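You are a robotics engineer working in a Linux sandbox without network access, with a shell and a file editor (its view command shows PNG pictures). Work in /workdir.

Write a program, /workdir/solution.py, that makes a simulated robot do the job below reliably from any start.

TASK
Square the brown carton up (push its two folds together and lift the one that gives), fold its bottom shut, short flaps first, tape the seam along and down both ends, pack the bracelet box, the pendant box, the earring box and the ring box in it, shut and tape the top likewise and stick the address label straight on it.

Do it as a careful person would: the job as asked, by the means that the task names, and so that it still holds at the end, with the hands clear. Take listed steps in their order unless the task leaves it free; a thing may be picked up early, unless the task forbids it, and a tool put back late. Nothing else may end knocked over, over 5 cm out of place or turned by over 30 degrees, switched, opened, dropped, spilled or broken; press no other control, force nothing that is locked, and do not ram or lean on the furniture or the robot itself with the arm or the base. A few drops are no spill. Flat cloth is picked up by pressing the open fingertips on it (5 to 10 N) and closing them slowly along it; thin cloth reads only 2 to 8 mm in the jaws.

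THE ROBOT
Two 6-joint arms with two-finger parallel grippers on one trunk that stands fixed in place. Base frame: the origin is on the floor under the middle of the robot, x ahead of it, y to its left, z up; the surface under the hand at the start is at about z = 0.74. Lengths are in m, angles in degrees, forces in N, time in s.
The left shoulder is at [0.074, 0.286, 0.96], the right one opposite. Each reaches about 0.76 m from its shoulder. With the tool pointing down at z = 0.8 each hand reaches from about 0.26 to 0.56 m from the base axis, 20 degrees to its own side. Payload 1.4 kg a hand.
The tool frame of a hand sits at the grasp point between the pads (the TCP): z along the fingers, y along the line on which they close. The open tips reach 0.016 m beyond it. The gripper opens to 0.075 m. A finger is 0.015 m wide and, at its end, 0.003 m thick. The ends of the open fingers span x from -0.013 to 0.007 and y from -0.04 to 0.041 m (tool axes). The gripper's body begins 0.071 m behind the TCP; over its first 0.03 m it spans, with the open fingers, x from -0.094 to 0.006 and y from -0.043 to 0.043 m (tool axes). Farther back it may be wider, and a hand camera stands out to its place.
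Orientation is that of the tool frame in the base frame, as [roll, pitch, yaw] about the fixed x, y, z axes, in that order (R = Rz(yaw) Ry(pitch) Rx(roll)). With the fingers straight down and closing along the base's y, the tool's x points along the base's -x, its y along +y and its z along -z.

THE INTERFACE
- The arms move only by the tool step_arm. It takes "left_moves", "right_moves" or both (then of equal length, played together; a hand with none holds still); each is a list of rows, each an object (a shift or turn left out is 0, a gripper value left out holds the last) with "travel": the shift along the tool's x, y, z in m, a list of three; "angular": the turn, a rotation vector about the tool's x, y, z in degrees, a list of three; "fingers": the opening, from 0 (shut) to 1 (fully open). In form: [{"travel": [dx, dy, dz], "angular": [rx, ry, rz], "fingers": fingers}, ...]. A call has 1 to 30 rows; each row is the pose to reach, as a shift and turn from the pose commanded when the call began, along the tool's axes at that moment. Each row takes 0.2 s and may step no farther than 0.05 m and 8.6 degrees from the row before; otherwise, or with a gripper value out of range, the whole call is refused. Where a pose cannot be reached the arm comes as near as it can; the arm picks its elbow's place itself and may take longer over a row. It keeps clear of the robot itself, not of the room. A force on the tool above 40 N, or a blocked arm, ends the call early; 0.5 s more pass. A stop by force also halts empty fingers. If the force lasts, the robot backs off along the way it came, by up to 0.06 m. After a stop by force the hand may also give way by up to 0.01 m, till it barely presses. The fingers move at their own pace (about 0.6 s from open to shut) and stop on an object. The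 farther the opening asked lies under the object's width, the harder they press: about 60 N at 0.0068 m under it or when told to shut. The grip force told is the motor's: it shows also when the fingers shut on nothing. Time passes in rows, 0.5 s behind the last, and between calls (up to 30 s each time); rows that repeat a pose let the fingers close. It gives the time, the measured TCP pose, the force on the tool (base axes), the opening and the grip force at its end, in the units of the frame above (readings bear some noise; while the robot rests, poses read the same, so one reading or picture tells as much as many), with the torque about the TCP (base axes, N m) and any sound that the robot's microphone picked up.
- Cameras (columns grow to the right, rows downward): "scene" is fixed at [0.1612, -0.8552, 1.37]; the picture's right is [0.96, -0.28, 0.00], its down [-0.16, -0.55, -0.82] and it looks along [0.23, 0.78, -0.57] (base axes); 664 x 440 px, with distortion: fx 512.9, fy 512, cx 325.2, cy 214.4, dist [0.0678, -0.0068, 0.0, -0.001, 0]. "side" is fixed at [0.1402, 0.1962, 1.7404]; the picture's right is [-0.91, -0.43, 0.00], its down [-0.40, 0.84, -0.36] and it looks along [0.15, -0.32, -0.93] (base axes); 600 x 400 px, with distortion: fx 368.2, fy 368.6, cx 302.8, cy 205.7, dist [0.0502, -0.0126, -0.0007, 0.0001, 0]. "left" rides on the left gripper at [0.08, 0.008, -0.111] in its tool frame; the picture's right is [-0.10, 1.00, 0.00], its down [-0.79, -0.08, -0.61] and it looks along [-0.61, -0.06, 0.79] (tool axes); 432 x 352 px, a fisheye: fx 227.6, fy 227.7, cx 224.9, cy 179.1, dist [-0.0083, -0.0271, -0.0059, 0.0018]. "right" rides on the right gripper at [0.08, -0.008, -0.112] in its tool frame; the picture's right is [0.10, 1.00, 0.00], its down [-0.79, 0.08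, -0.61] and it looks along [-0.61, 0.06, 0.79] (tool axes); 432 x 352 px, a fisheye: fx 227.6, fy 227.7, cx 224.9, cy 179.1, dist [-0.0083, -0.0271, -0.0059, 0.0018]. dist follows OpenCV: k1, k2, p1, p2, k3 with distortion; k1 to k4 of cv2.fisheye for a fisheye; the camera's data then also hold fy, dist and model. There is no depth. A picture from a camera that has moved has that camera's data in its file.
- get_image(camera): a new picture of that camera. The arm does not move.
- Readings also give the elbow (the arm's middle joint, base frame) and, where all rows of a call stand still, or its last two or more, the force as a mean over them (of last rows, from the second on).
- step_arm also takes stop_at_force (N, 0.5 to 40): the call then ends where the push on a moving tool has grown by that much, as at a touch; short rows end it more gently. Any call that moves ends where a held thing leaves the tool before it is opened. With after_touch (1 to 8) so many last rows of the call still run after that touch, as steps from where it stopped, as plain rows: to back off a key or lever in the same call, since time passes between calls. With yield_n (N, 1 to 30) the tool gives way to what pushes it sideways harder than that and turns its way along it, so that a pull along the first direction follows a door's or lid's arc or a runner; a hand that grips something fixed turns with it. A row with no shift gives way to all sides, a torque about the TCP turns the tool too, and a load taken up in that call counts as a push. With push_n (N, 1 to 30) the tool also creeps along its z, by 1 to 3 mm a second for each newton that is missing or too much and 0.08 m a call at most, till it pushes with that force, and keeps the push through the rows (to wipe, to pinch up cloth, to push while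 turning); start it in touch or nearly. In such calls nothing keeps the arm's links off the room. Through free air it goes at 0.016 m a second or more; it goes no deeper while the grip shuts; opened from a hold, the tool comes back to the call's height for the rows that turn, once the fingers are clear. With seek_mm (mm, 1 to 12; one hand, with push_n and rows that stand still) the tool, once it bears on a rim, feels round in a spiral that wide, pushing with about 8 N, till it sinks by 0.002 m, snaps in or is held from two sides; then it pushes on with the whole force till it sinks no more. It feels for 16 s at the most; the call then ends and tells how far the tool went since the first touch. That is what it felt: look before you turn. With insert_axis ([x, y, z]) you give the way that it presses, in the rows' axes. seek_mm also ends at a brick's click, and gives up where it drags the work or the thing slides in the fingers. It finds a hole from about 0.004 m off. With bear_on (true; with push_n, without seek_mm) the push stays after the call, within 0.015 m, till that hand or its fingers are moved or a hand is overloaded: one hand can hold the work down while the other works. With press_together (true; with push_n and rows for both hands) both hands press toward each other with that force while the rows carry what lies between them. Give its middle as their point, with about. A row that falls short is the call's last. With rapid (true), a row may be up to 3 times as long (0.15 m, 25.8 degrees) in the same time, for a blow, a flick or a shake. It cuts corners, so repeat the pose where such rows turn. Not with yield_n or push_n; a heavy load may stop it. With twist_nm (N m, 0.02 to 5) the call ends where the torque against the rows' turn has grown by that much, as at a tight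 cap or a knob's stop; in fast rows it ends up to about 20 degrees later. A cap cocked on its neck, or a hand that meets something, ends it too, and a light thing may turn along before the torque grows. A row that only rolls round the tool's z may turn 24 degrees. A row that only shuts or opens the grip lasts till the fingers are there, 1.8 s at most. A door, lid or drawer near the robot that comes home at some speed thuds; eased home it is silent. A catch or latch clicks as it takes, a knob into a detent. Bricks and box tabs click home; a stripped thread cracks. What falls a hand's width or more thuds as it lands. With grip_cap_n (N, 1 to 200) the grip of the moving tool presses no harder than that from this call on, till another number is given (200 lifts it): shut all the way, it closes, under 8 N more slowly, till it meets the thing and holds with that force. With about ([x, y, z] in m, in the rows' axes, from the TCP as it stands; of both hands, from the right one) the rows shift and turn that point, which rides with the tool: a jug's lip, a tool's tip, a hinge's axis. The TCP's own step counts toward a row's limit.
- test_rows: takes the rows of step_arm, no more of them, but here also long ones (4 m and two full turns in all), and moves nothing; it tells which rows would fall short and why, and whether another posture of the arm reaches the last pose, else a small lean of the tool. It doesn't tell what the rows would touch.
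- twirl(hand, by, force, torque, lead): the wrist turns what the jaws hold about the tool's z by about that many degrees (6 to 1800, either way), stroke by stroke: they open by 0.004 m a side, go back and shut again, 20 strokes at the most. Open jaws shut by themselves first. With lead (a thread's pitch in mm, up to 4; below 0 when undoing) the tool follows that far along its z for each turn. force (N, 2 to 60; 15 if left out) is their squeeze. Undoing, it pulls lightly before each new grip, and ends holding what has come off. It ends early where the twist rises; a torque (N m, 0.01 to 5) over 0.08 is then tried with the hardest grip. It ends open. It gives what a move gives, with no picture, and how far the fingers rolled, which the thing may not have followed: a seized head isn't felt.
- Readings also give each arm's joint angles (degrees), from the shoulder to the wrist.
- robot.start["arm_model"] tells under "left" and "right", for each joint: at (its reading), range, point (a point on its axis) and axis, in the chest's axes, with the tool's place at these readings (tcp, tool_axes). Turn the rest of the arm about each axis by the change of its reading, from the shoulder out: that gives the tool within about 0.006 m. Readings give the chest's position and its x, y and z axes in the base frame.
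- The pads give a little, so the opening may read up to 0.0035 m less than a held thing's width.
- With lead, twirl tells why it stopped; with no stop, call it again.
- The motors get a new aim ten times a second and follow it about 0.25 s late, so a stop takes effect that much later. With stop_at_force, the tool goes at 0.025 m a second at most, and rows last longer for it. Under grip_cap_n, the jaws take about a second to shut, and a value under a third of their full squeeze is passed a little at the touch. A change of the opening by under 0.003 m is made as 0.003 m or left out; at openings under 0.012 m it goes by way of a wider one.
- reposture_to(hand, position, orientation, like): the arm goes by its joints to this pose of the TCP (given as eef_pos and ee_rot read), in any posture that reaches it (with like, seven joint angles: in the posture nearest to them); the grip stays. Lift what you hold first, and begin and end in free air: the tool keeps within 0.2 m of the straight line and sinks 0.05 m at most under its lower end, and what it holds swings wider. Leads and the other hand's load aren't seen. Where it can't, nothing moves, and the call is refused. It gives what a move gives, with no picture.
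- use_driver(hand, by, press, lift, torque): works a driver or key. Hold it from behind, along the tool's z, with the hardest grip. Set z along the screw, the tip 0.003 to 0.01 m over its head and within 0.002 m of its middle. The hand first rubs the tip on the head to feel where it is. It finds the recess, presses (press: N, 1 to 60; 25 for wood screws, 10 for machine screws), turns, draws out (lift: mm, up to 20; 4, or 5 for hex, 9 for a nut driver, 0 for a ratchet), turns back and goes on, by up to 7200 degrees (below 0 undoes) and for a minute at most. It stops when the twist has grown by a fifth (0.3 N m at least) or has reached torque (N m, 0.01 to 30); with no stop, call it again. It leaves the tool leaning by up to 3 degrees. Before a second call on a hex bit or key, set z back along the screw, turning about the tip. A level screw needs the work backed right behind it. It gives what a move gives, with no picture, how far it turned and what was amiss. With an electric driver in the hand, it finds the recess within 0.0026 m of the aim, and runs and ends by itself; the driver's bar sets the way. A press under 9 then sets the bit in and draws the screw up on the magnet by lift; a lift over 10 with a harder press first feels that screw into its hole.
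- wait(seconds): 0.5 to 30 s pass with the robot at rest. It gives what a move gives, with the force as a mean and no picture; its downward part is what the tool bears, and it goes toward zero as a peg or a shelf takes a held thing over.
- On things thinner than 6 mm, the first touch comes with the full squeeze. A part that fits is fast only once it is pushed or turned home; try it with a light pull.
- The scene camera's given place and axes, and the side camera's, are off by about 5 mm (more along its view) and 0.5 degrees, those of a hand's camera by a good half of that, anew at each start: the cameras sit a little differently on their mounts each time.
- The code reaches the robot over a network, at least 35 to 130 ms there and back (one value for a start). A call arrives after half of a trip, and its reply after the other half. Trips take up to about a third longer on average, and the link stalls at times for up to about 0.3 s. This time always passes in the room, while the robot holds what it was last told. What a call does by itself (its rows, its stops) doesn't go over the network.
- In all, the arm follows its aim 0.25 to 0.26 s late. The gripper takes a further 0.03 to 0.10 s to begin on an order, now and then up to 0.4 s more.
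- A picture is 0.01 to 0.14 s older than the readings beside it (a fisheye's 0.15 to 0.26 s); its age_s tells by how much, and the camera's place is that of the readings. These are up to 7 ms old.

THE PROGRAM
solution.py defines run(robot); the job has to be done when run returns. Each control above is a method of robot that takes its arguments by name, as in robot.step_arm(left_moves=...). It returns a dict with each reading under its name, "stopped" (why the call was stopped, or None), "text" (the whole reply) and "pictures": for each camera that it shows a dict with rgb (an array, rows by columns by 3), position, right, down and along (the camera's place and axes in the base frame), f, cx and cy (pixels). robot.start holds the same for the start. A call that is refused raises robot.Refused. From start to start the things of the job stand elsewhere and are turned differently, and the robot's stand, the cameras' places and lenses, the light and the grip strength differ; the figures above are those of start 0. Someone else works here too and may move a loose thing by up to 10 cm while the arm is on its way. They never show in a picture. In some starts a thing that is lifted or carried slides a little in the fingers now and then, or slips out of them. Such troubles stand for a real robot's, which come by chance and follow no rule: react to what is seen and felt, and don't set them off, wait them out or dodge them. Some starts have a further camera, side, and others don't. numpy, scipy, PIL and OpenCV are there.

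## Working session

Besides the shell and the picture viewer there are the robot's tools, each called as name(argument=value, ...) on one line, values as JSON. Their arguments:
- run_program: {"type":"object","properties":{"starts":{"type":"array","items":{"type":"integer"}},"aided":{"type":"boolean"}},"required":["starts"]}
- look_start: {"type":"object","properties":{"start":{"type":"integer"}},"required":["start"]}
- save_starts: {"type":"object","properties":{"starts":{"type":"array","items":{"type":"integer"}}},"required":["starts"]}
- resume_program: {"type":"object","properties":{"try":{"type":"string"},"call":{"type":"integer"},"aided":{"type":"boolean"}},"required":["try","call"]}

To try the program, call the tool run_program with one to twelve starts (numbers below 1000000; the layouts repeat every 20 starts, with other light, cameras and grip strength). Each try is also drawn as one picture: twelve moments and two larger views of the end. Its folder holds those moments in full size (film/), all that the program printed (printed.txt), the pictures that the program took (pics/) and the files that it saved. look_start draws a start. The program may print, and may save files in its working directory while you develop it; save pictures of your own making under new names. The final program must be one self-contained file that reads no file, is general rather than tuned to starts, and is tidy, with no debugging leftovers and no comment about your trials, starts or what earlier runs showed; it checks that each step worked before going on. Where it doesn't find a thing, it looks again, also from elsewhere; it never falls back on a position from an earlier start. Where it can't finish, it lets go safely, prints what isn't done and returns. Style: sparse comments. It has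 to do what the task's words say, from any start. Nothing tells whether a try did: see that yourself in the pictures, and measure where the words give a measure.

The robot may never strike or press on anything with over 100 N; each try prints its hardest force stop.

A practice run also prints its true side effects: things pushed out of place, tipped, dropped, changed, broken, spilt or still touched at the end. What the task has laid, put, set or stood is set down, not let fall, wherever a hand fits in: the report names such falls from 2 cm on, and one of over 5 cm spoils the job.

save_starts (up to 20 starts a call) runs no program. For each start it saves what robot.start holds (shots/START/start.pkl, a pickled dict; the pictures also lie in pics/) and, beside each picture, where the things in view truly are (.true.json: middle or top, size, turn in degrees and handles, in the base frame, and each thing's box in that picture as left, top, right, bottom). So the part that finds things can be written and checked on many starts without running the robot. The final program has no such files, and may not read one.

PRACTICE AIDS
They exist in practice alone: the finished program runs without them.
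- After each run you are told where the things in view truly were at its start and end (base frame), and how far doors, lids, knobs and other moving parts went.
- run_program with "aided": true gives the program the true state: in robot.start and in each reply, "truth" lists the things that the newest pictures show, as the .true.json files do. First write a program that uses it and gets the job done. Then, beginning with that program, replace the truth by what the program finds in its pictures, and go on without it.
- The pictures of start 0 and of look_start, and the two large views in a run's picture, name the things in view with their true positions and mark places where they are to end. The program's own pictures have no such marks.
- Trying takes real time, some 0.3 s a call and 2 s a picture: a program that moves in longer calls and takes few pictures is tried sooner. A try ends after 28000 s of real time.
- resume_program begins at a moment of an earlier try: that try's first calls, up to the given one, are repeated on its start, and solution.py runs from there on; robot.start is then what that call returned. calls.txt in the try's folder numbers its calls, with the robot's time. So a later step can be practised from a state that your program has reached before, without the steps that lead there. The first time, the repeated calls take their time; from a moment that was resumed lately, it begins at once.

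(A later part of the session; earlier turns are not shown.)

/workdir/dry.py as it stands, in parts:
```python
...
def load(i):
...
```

View /tmp/end083.png

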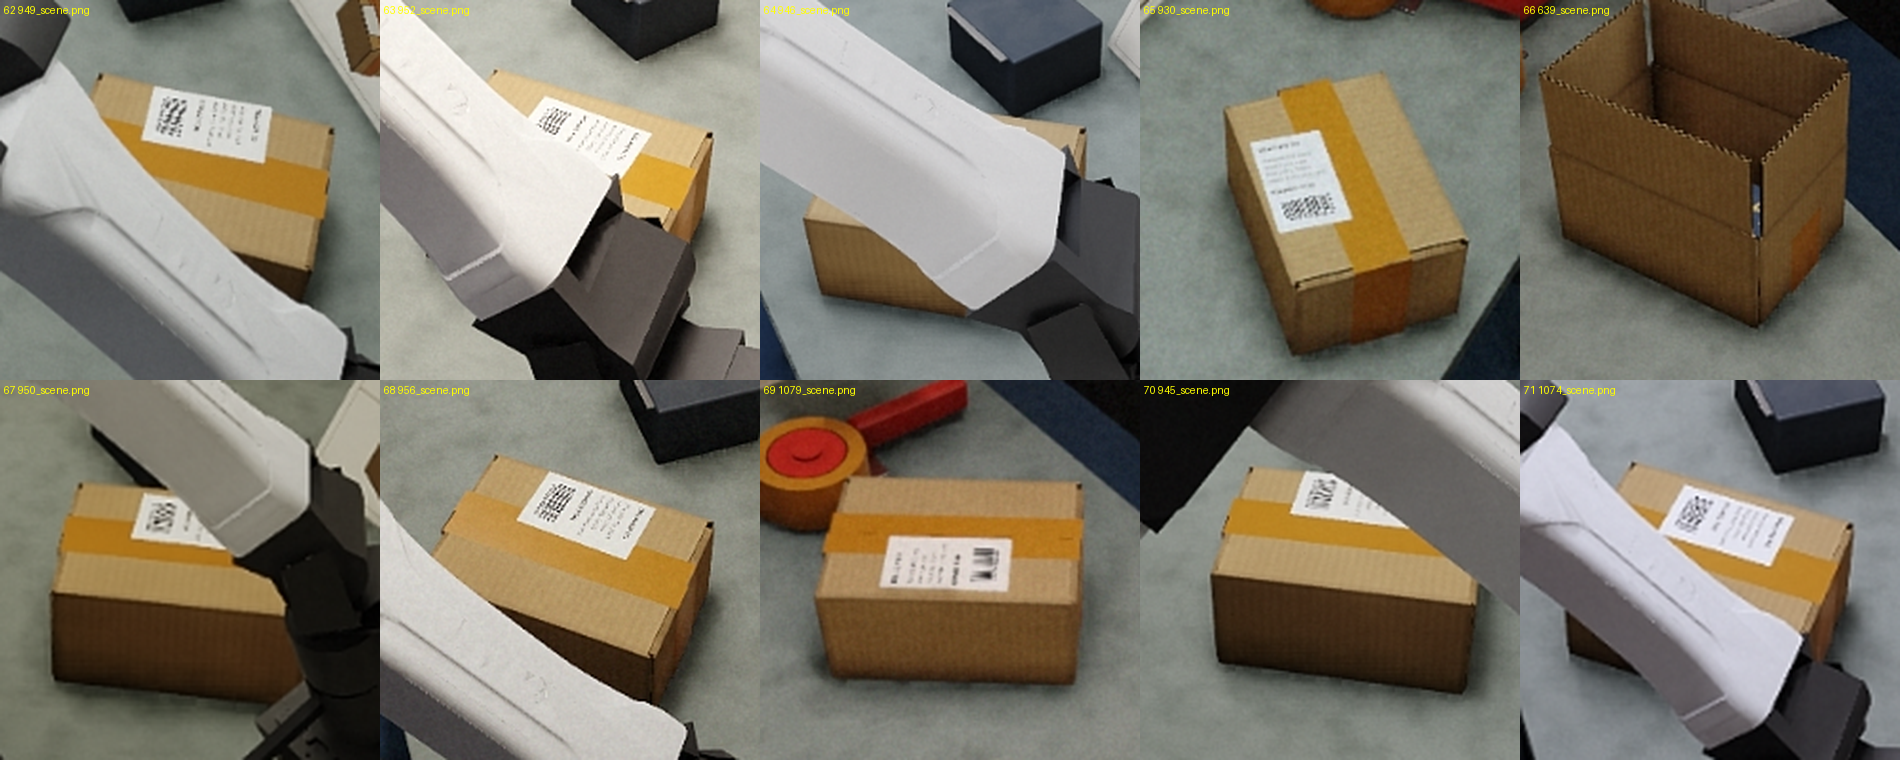

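View /tmp/ends083.png

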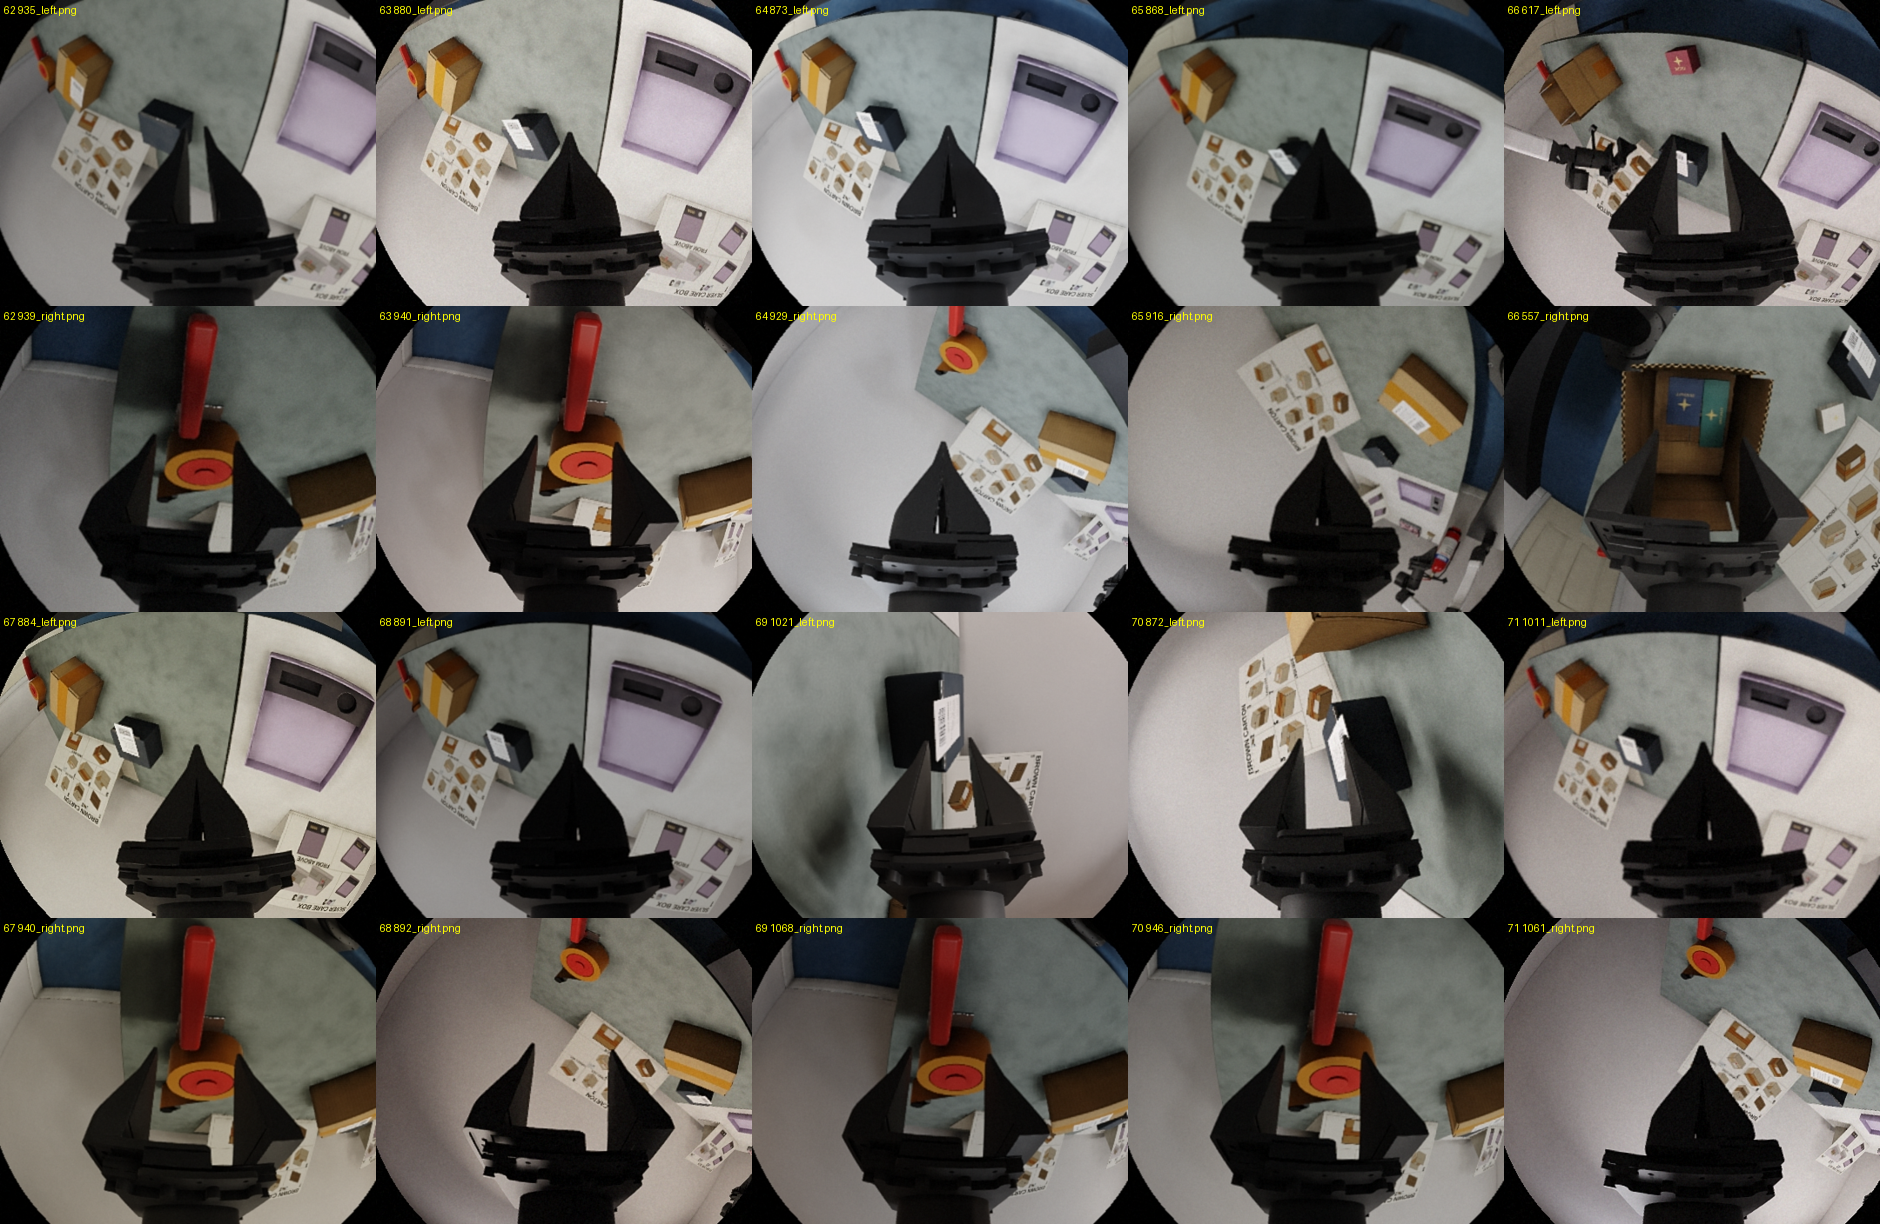

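```bash
cd /workdir; timeout 40 python3 - <<'E'
import glob,json,os,cv2
import numpy as np
from PIL import Image,ImageDraw
mid={62:(0.402,-0.167),63:(0.399,-0.168),64:(0.402,-0.173),65:(0.426,-0.172),67:(0.407,-0.184),68:(0.398,-0.172),69:(0.401,-0.174),70:(0.405,-0.17),71:(0.413,-0.18)}
ax=np.array((np.cos(np.radians(-40)),np.sin(np.radians(-40)),0)); num=lambda f:int(os.path.basename(f).split('_')[0])
def proj(f,p):
    j=json.load(open(f[:-4]+'.json')); d=np.array(p)-j['position']; x,y,z=(d@j[k] for k in ('right','down','along')); r=np.hypot(x,y)
    k=np.arctan2(r,z)/r if ('left' in f or 'right' in f) else 1/z
    return j['cx']+j['f']*x*k,j['cy']+j['f']*y*k,j['f']/np.linalg.norm(d),d/np.linalg.norm(d),z
S=210; M=Image.new('RGB',(9*S,4*S))
for i,s in enumerate(mid):
    fs=sorted(glob.glob(f'runs/083_start{s}/pics/*.png'),key=num); last=num(fs[-1]); c=np.array((*mid[s],0.8))
    for row,(sg,cams) in enumerate(((1,('scene','side')),(1,('right',)),(-1,('left','scene','side')))):
        p=c+sg*0.1*ax; opts=[]
        for f in fs:
            if num(f)>last-85 and any(k in os.path.basename(f) for k in cams):
                u,v,sc,d,z=proj(f,p); W,H=Image.open(f).size
                if z>0 and 10<u<W-10 and 10<v<H-10: opts.append((-sg*d@ax+1e-5*(last-num(f)),f,u,v,sc))
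        if opts:
            _,f,u,v,sc=max(opts); h=0.11*sc
            im=Image.open(f).convert('RGB').crop((int(u-h),int(v-h),int(u+h),int(v+h))).resize((S,S),Image.LANCZOS); ImageDraw.Draw(im).text((3,3),f'{s} {os.path.basename(f)}',fill='yellow'); M.paste(im,(i*S,row*S))
    best=None
    for f in fs:
        if 'right' in os.path.basename(f) and 0.55*last<num(f)<0.8*last:
            a=cv2.cvtColor(cv2.imread(f),cv2.COLOR_BGR2HSV)[20:200,130:320].astype(int); h,sat,val=a[...,0],a[...,1],a[...,2]
            sc=min(((h>160)&(sat>90)&(val>25)).sum(),((h>72)&(h<98)&(sat>110)&(val>20)).sum())*(((h>8)&(h<22)&(sat>110)).mean()>0.25)
            if best is None or sc>best[0]: best=(sc,f)
    im=Image.open(best[1]).convert('RGB').crop((115,10,335,230)).resize((S,S)); im=im.point(lambda x:255*(x/255)**0.7); ImageDraw.Draw(im).text((3,3),f'{s} {os.path.basename(best[1])}',fill='yellow'); M.paste(im,(i*S,3*S))
M.save('/tmp/far083.png')
E
cmp solution.py runs/083_start62/solution.py && echo same; grep -nE "open\(|pickle|truth|import " solution.py | head -20
```

```text
same
1:from contextlib import suppress
2:from copy import copy
3:from functools import lru_cache
5:import cv2
6:import numpy as np
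7:from scipy import ndimage
8:from scipy.optimize import least_squares
9:from scipy.sparse.csgraph import dijkstra
10:from scipy.spatial.transform import Rotation as Rot
1606:def prise_open(room, lower, force):
1670:            prise_open(room, lower, force)
```

View /tmp/far083.png

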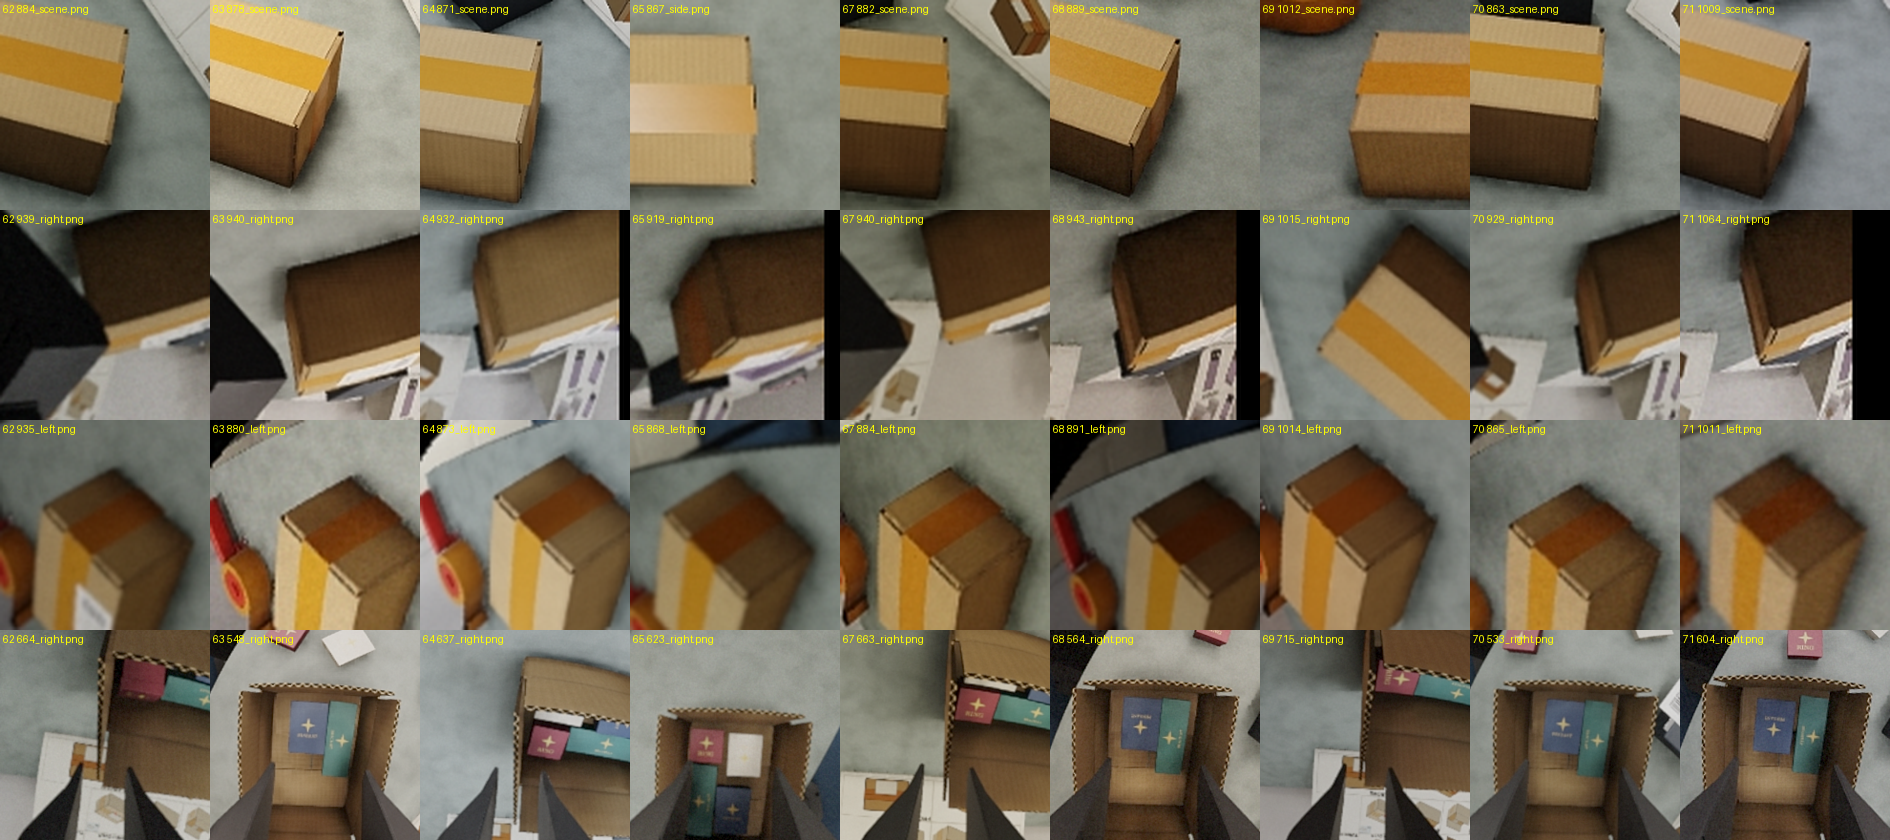

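```bash
cd /workdir; timeout 40 python3 - <<'E'
import glob,json,os
import numpy as np
from PIL import Image,ImageDraw
num=lambda f:int(os.path.basename(f).split('_')[0])
S=210; M=Image.new('RGB',(9*S,3*S))
for i,s in enumerate((62,63,64,65,67,68,69,70,71)):
    fs=sorted(glob.glob(f'runs/083_start{s}/pics/*_right.png'),key=num); last=num(fs[-1])
    J={f:json.load(open(f[:-4]+'.json')) for f in fs}
    ref={63:548,68:564,70:533,71:604,65:560,62:560,64:540,67:560,69:610}[s]
    c=[f for f in fs if ref<num(f)<ref+110 and J[f]['along'][2]<-0.75 and -0.26<J[f]['position'][1]<-0.06 and J[f]['position'][2]>1.0]
    for r,f in enumerate(c[-3:]):
        im=Image.open(f).convert('RGB').crop((115,30,335,250)).resize((S,S)).point(lambda x:255*(x/255)**0.7); ImageDraw.Draw(im).text((3,3),f'{s} {os.path.basename(f)}',fill='yellow'); M.paste(im,(i*S,r*S))
M.save('/tmp/in083.png')
mid={62:(0.402,-0.167),67:(0.407,-0.184),69:(0.401,-0.174)}; ax=np.array((np.cos(np.radians(-40)),np.sin(np.radians(-40)),0))
S=300; M=Image.new('RGB',(4*S,3*S))
for r,s in enumerate(mid):
    fs=sorted(glob.glob(f'runs/083_start{s}/pics/*_right.png'),key=num); last=num(fs[-1]); p=np.array((*mid[s],0.8))+0.1*ax; o=[]
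    for f in fs:
        if num(f)>last-100:
            j=json.load(open(f[:-4]+'.json')); d=p-j['position']; x,y,z=(d@j[k] for k in ('right','down','along')); q=np.hypot(x,y); k=np.arctan2(q,z)/q
            u,v=j['cx']+j['f']*x*k,j['cy']+j['f']*y*k
            if 0<u<432 and 0<v<352: o.append((-d@ax/np.linalg.norm(d),f,u,v,0.1*j['f']/np.linalg.norm(d)))
    for i,(a,f,u,v,h) in enumerate(sorted(o)[::-1][:4]):
        im=Image.open(f).convert('RGB').crop((int(u-h),int(v-h),int(u+h),int(v+h))).resize((S,S),Image.LANCZOS).point(lambda x:255*(x/255)**0.7); ImageDraw.Draw(im).text((3,3),f'{s} {os.path.basename(f)} {a:.2f}',fill='yellow'); M.paste(im,(i*S,r*S))
M.save('/tmp/far083b.png')
E
```

```text
(no output)
```

View /tmp/in083.png

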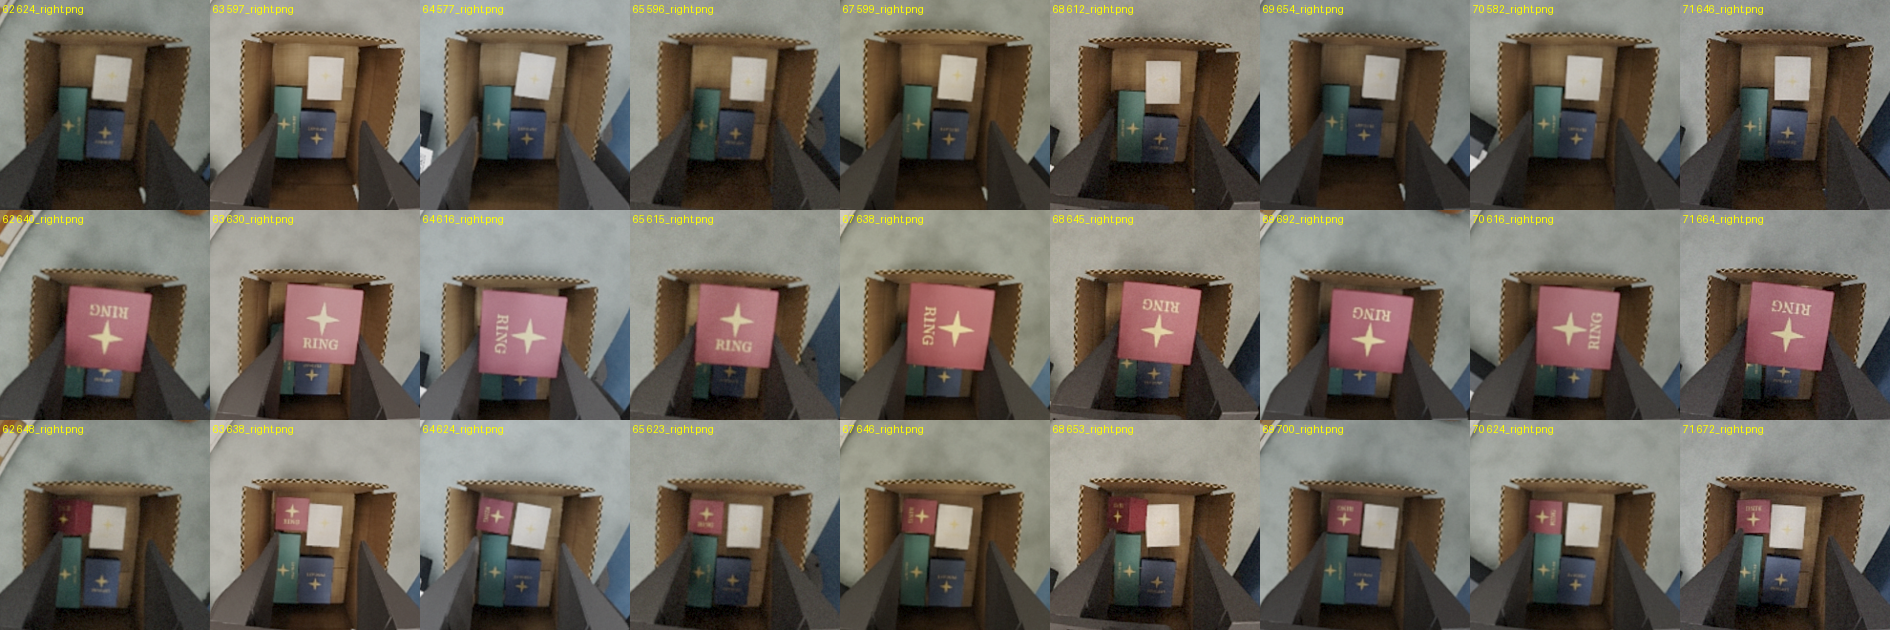

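View /tmp/far083b.png

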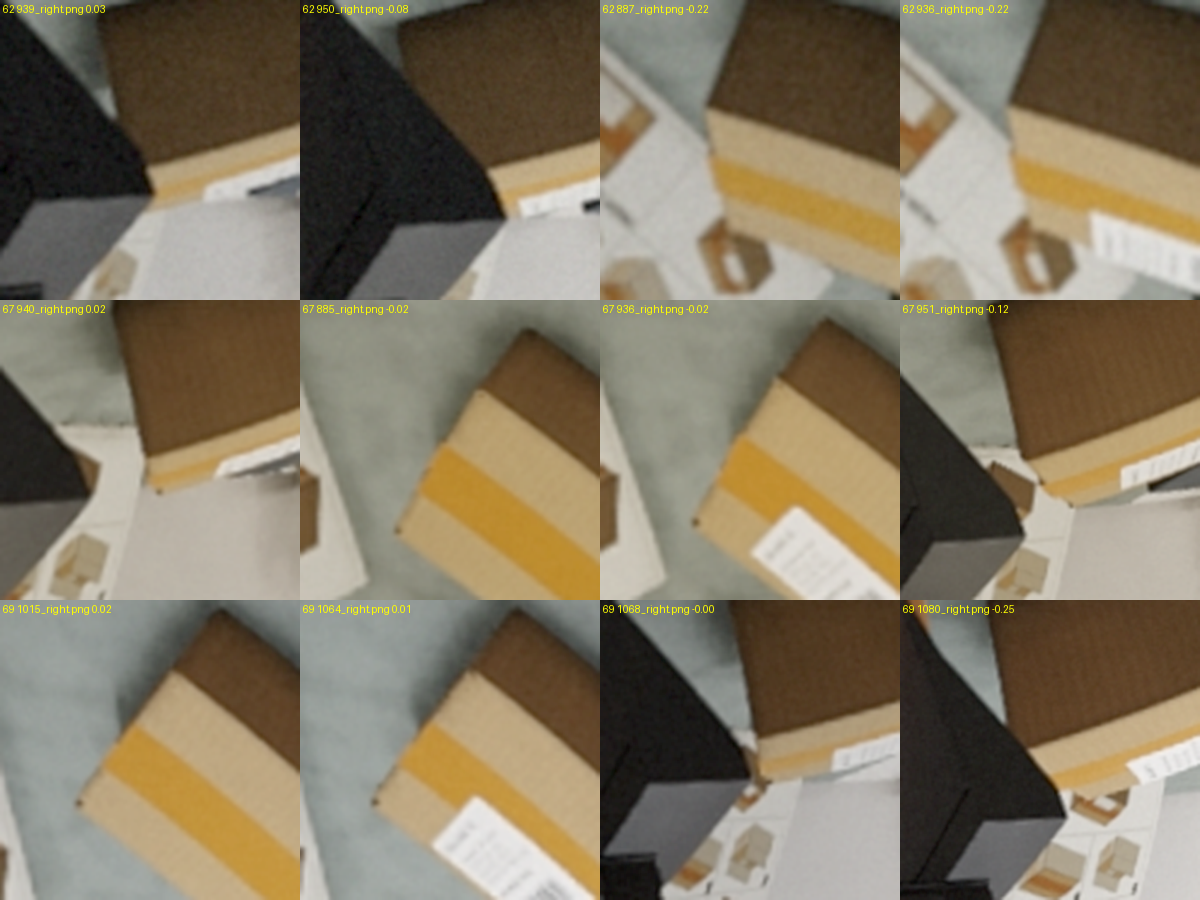

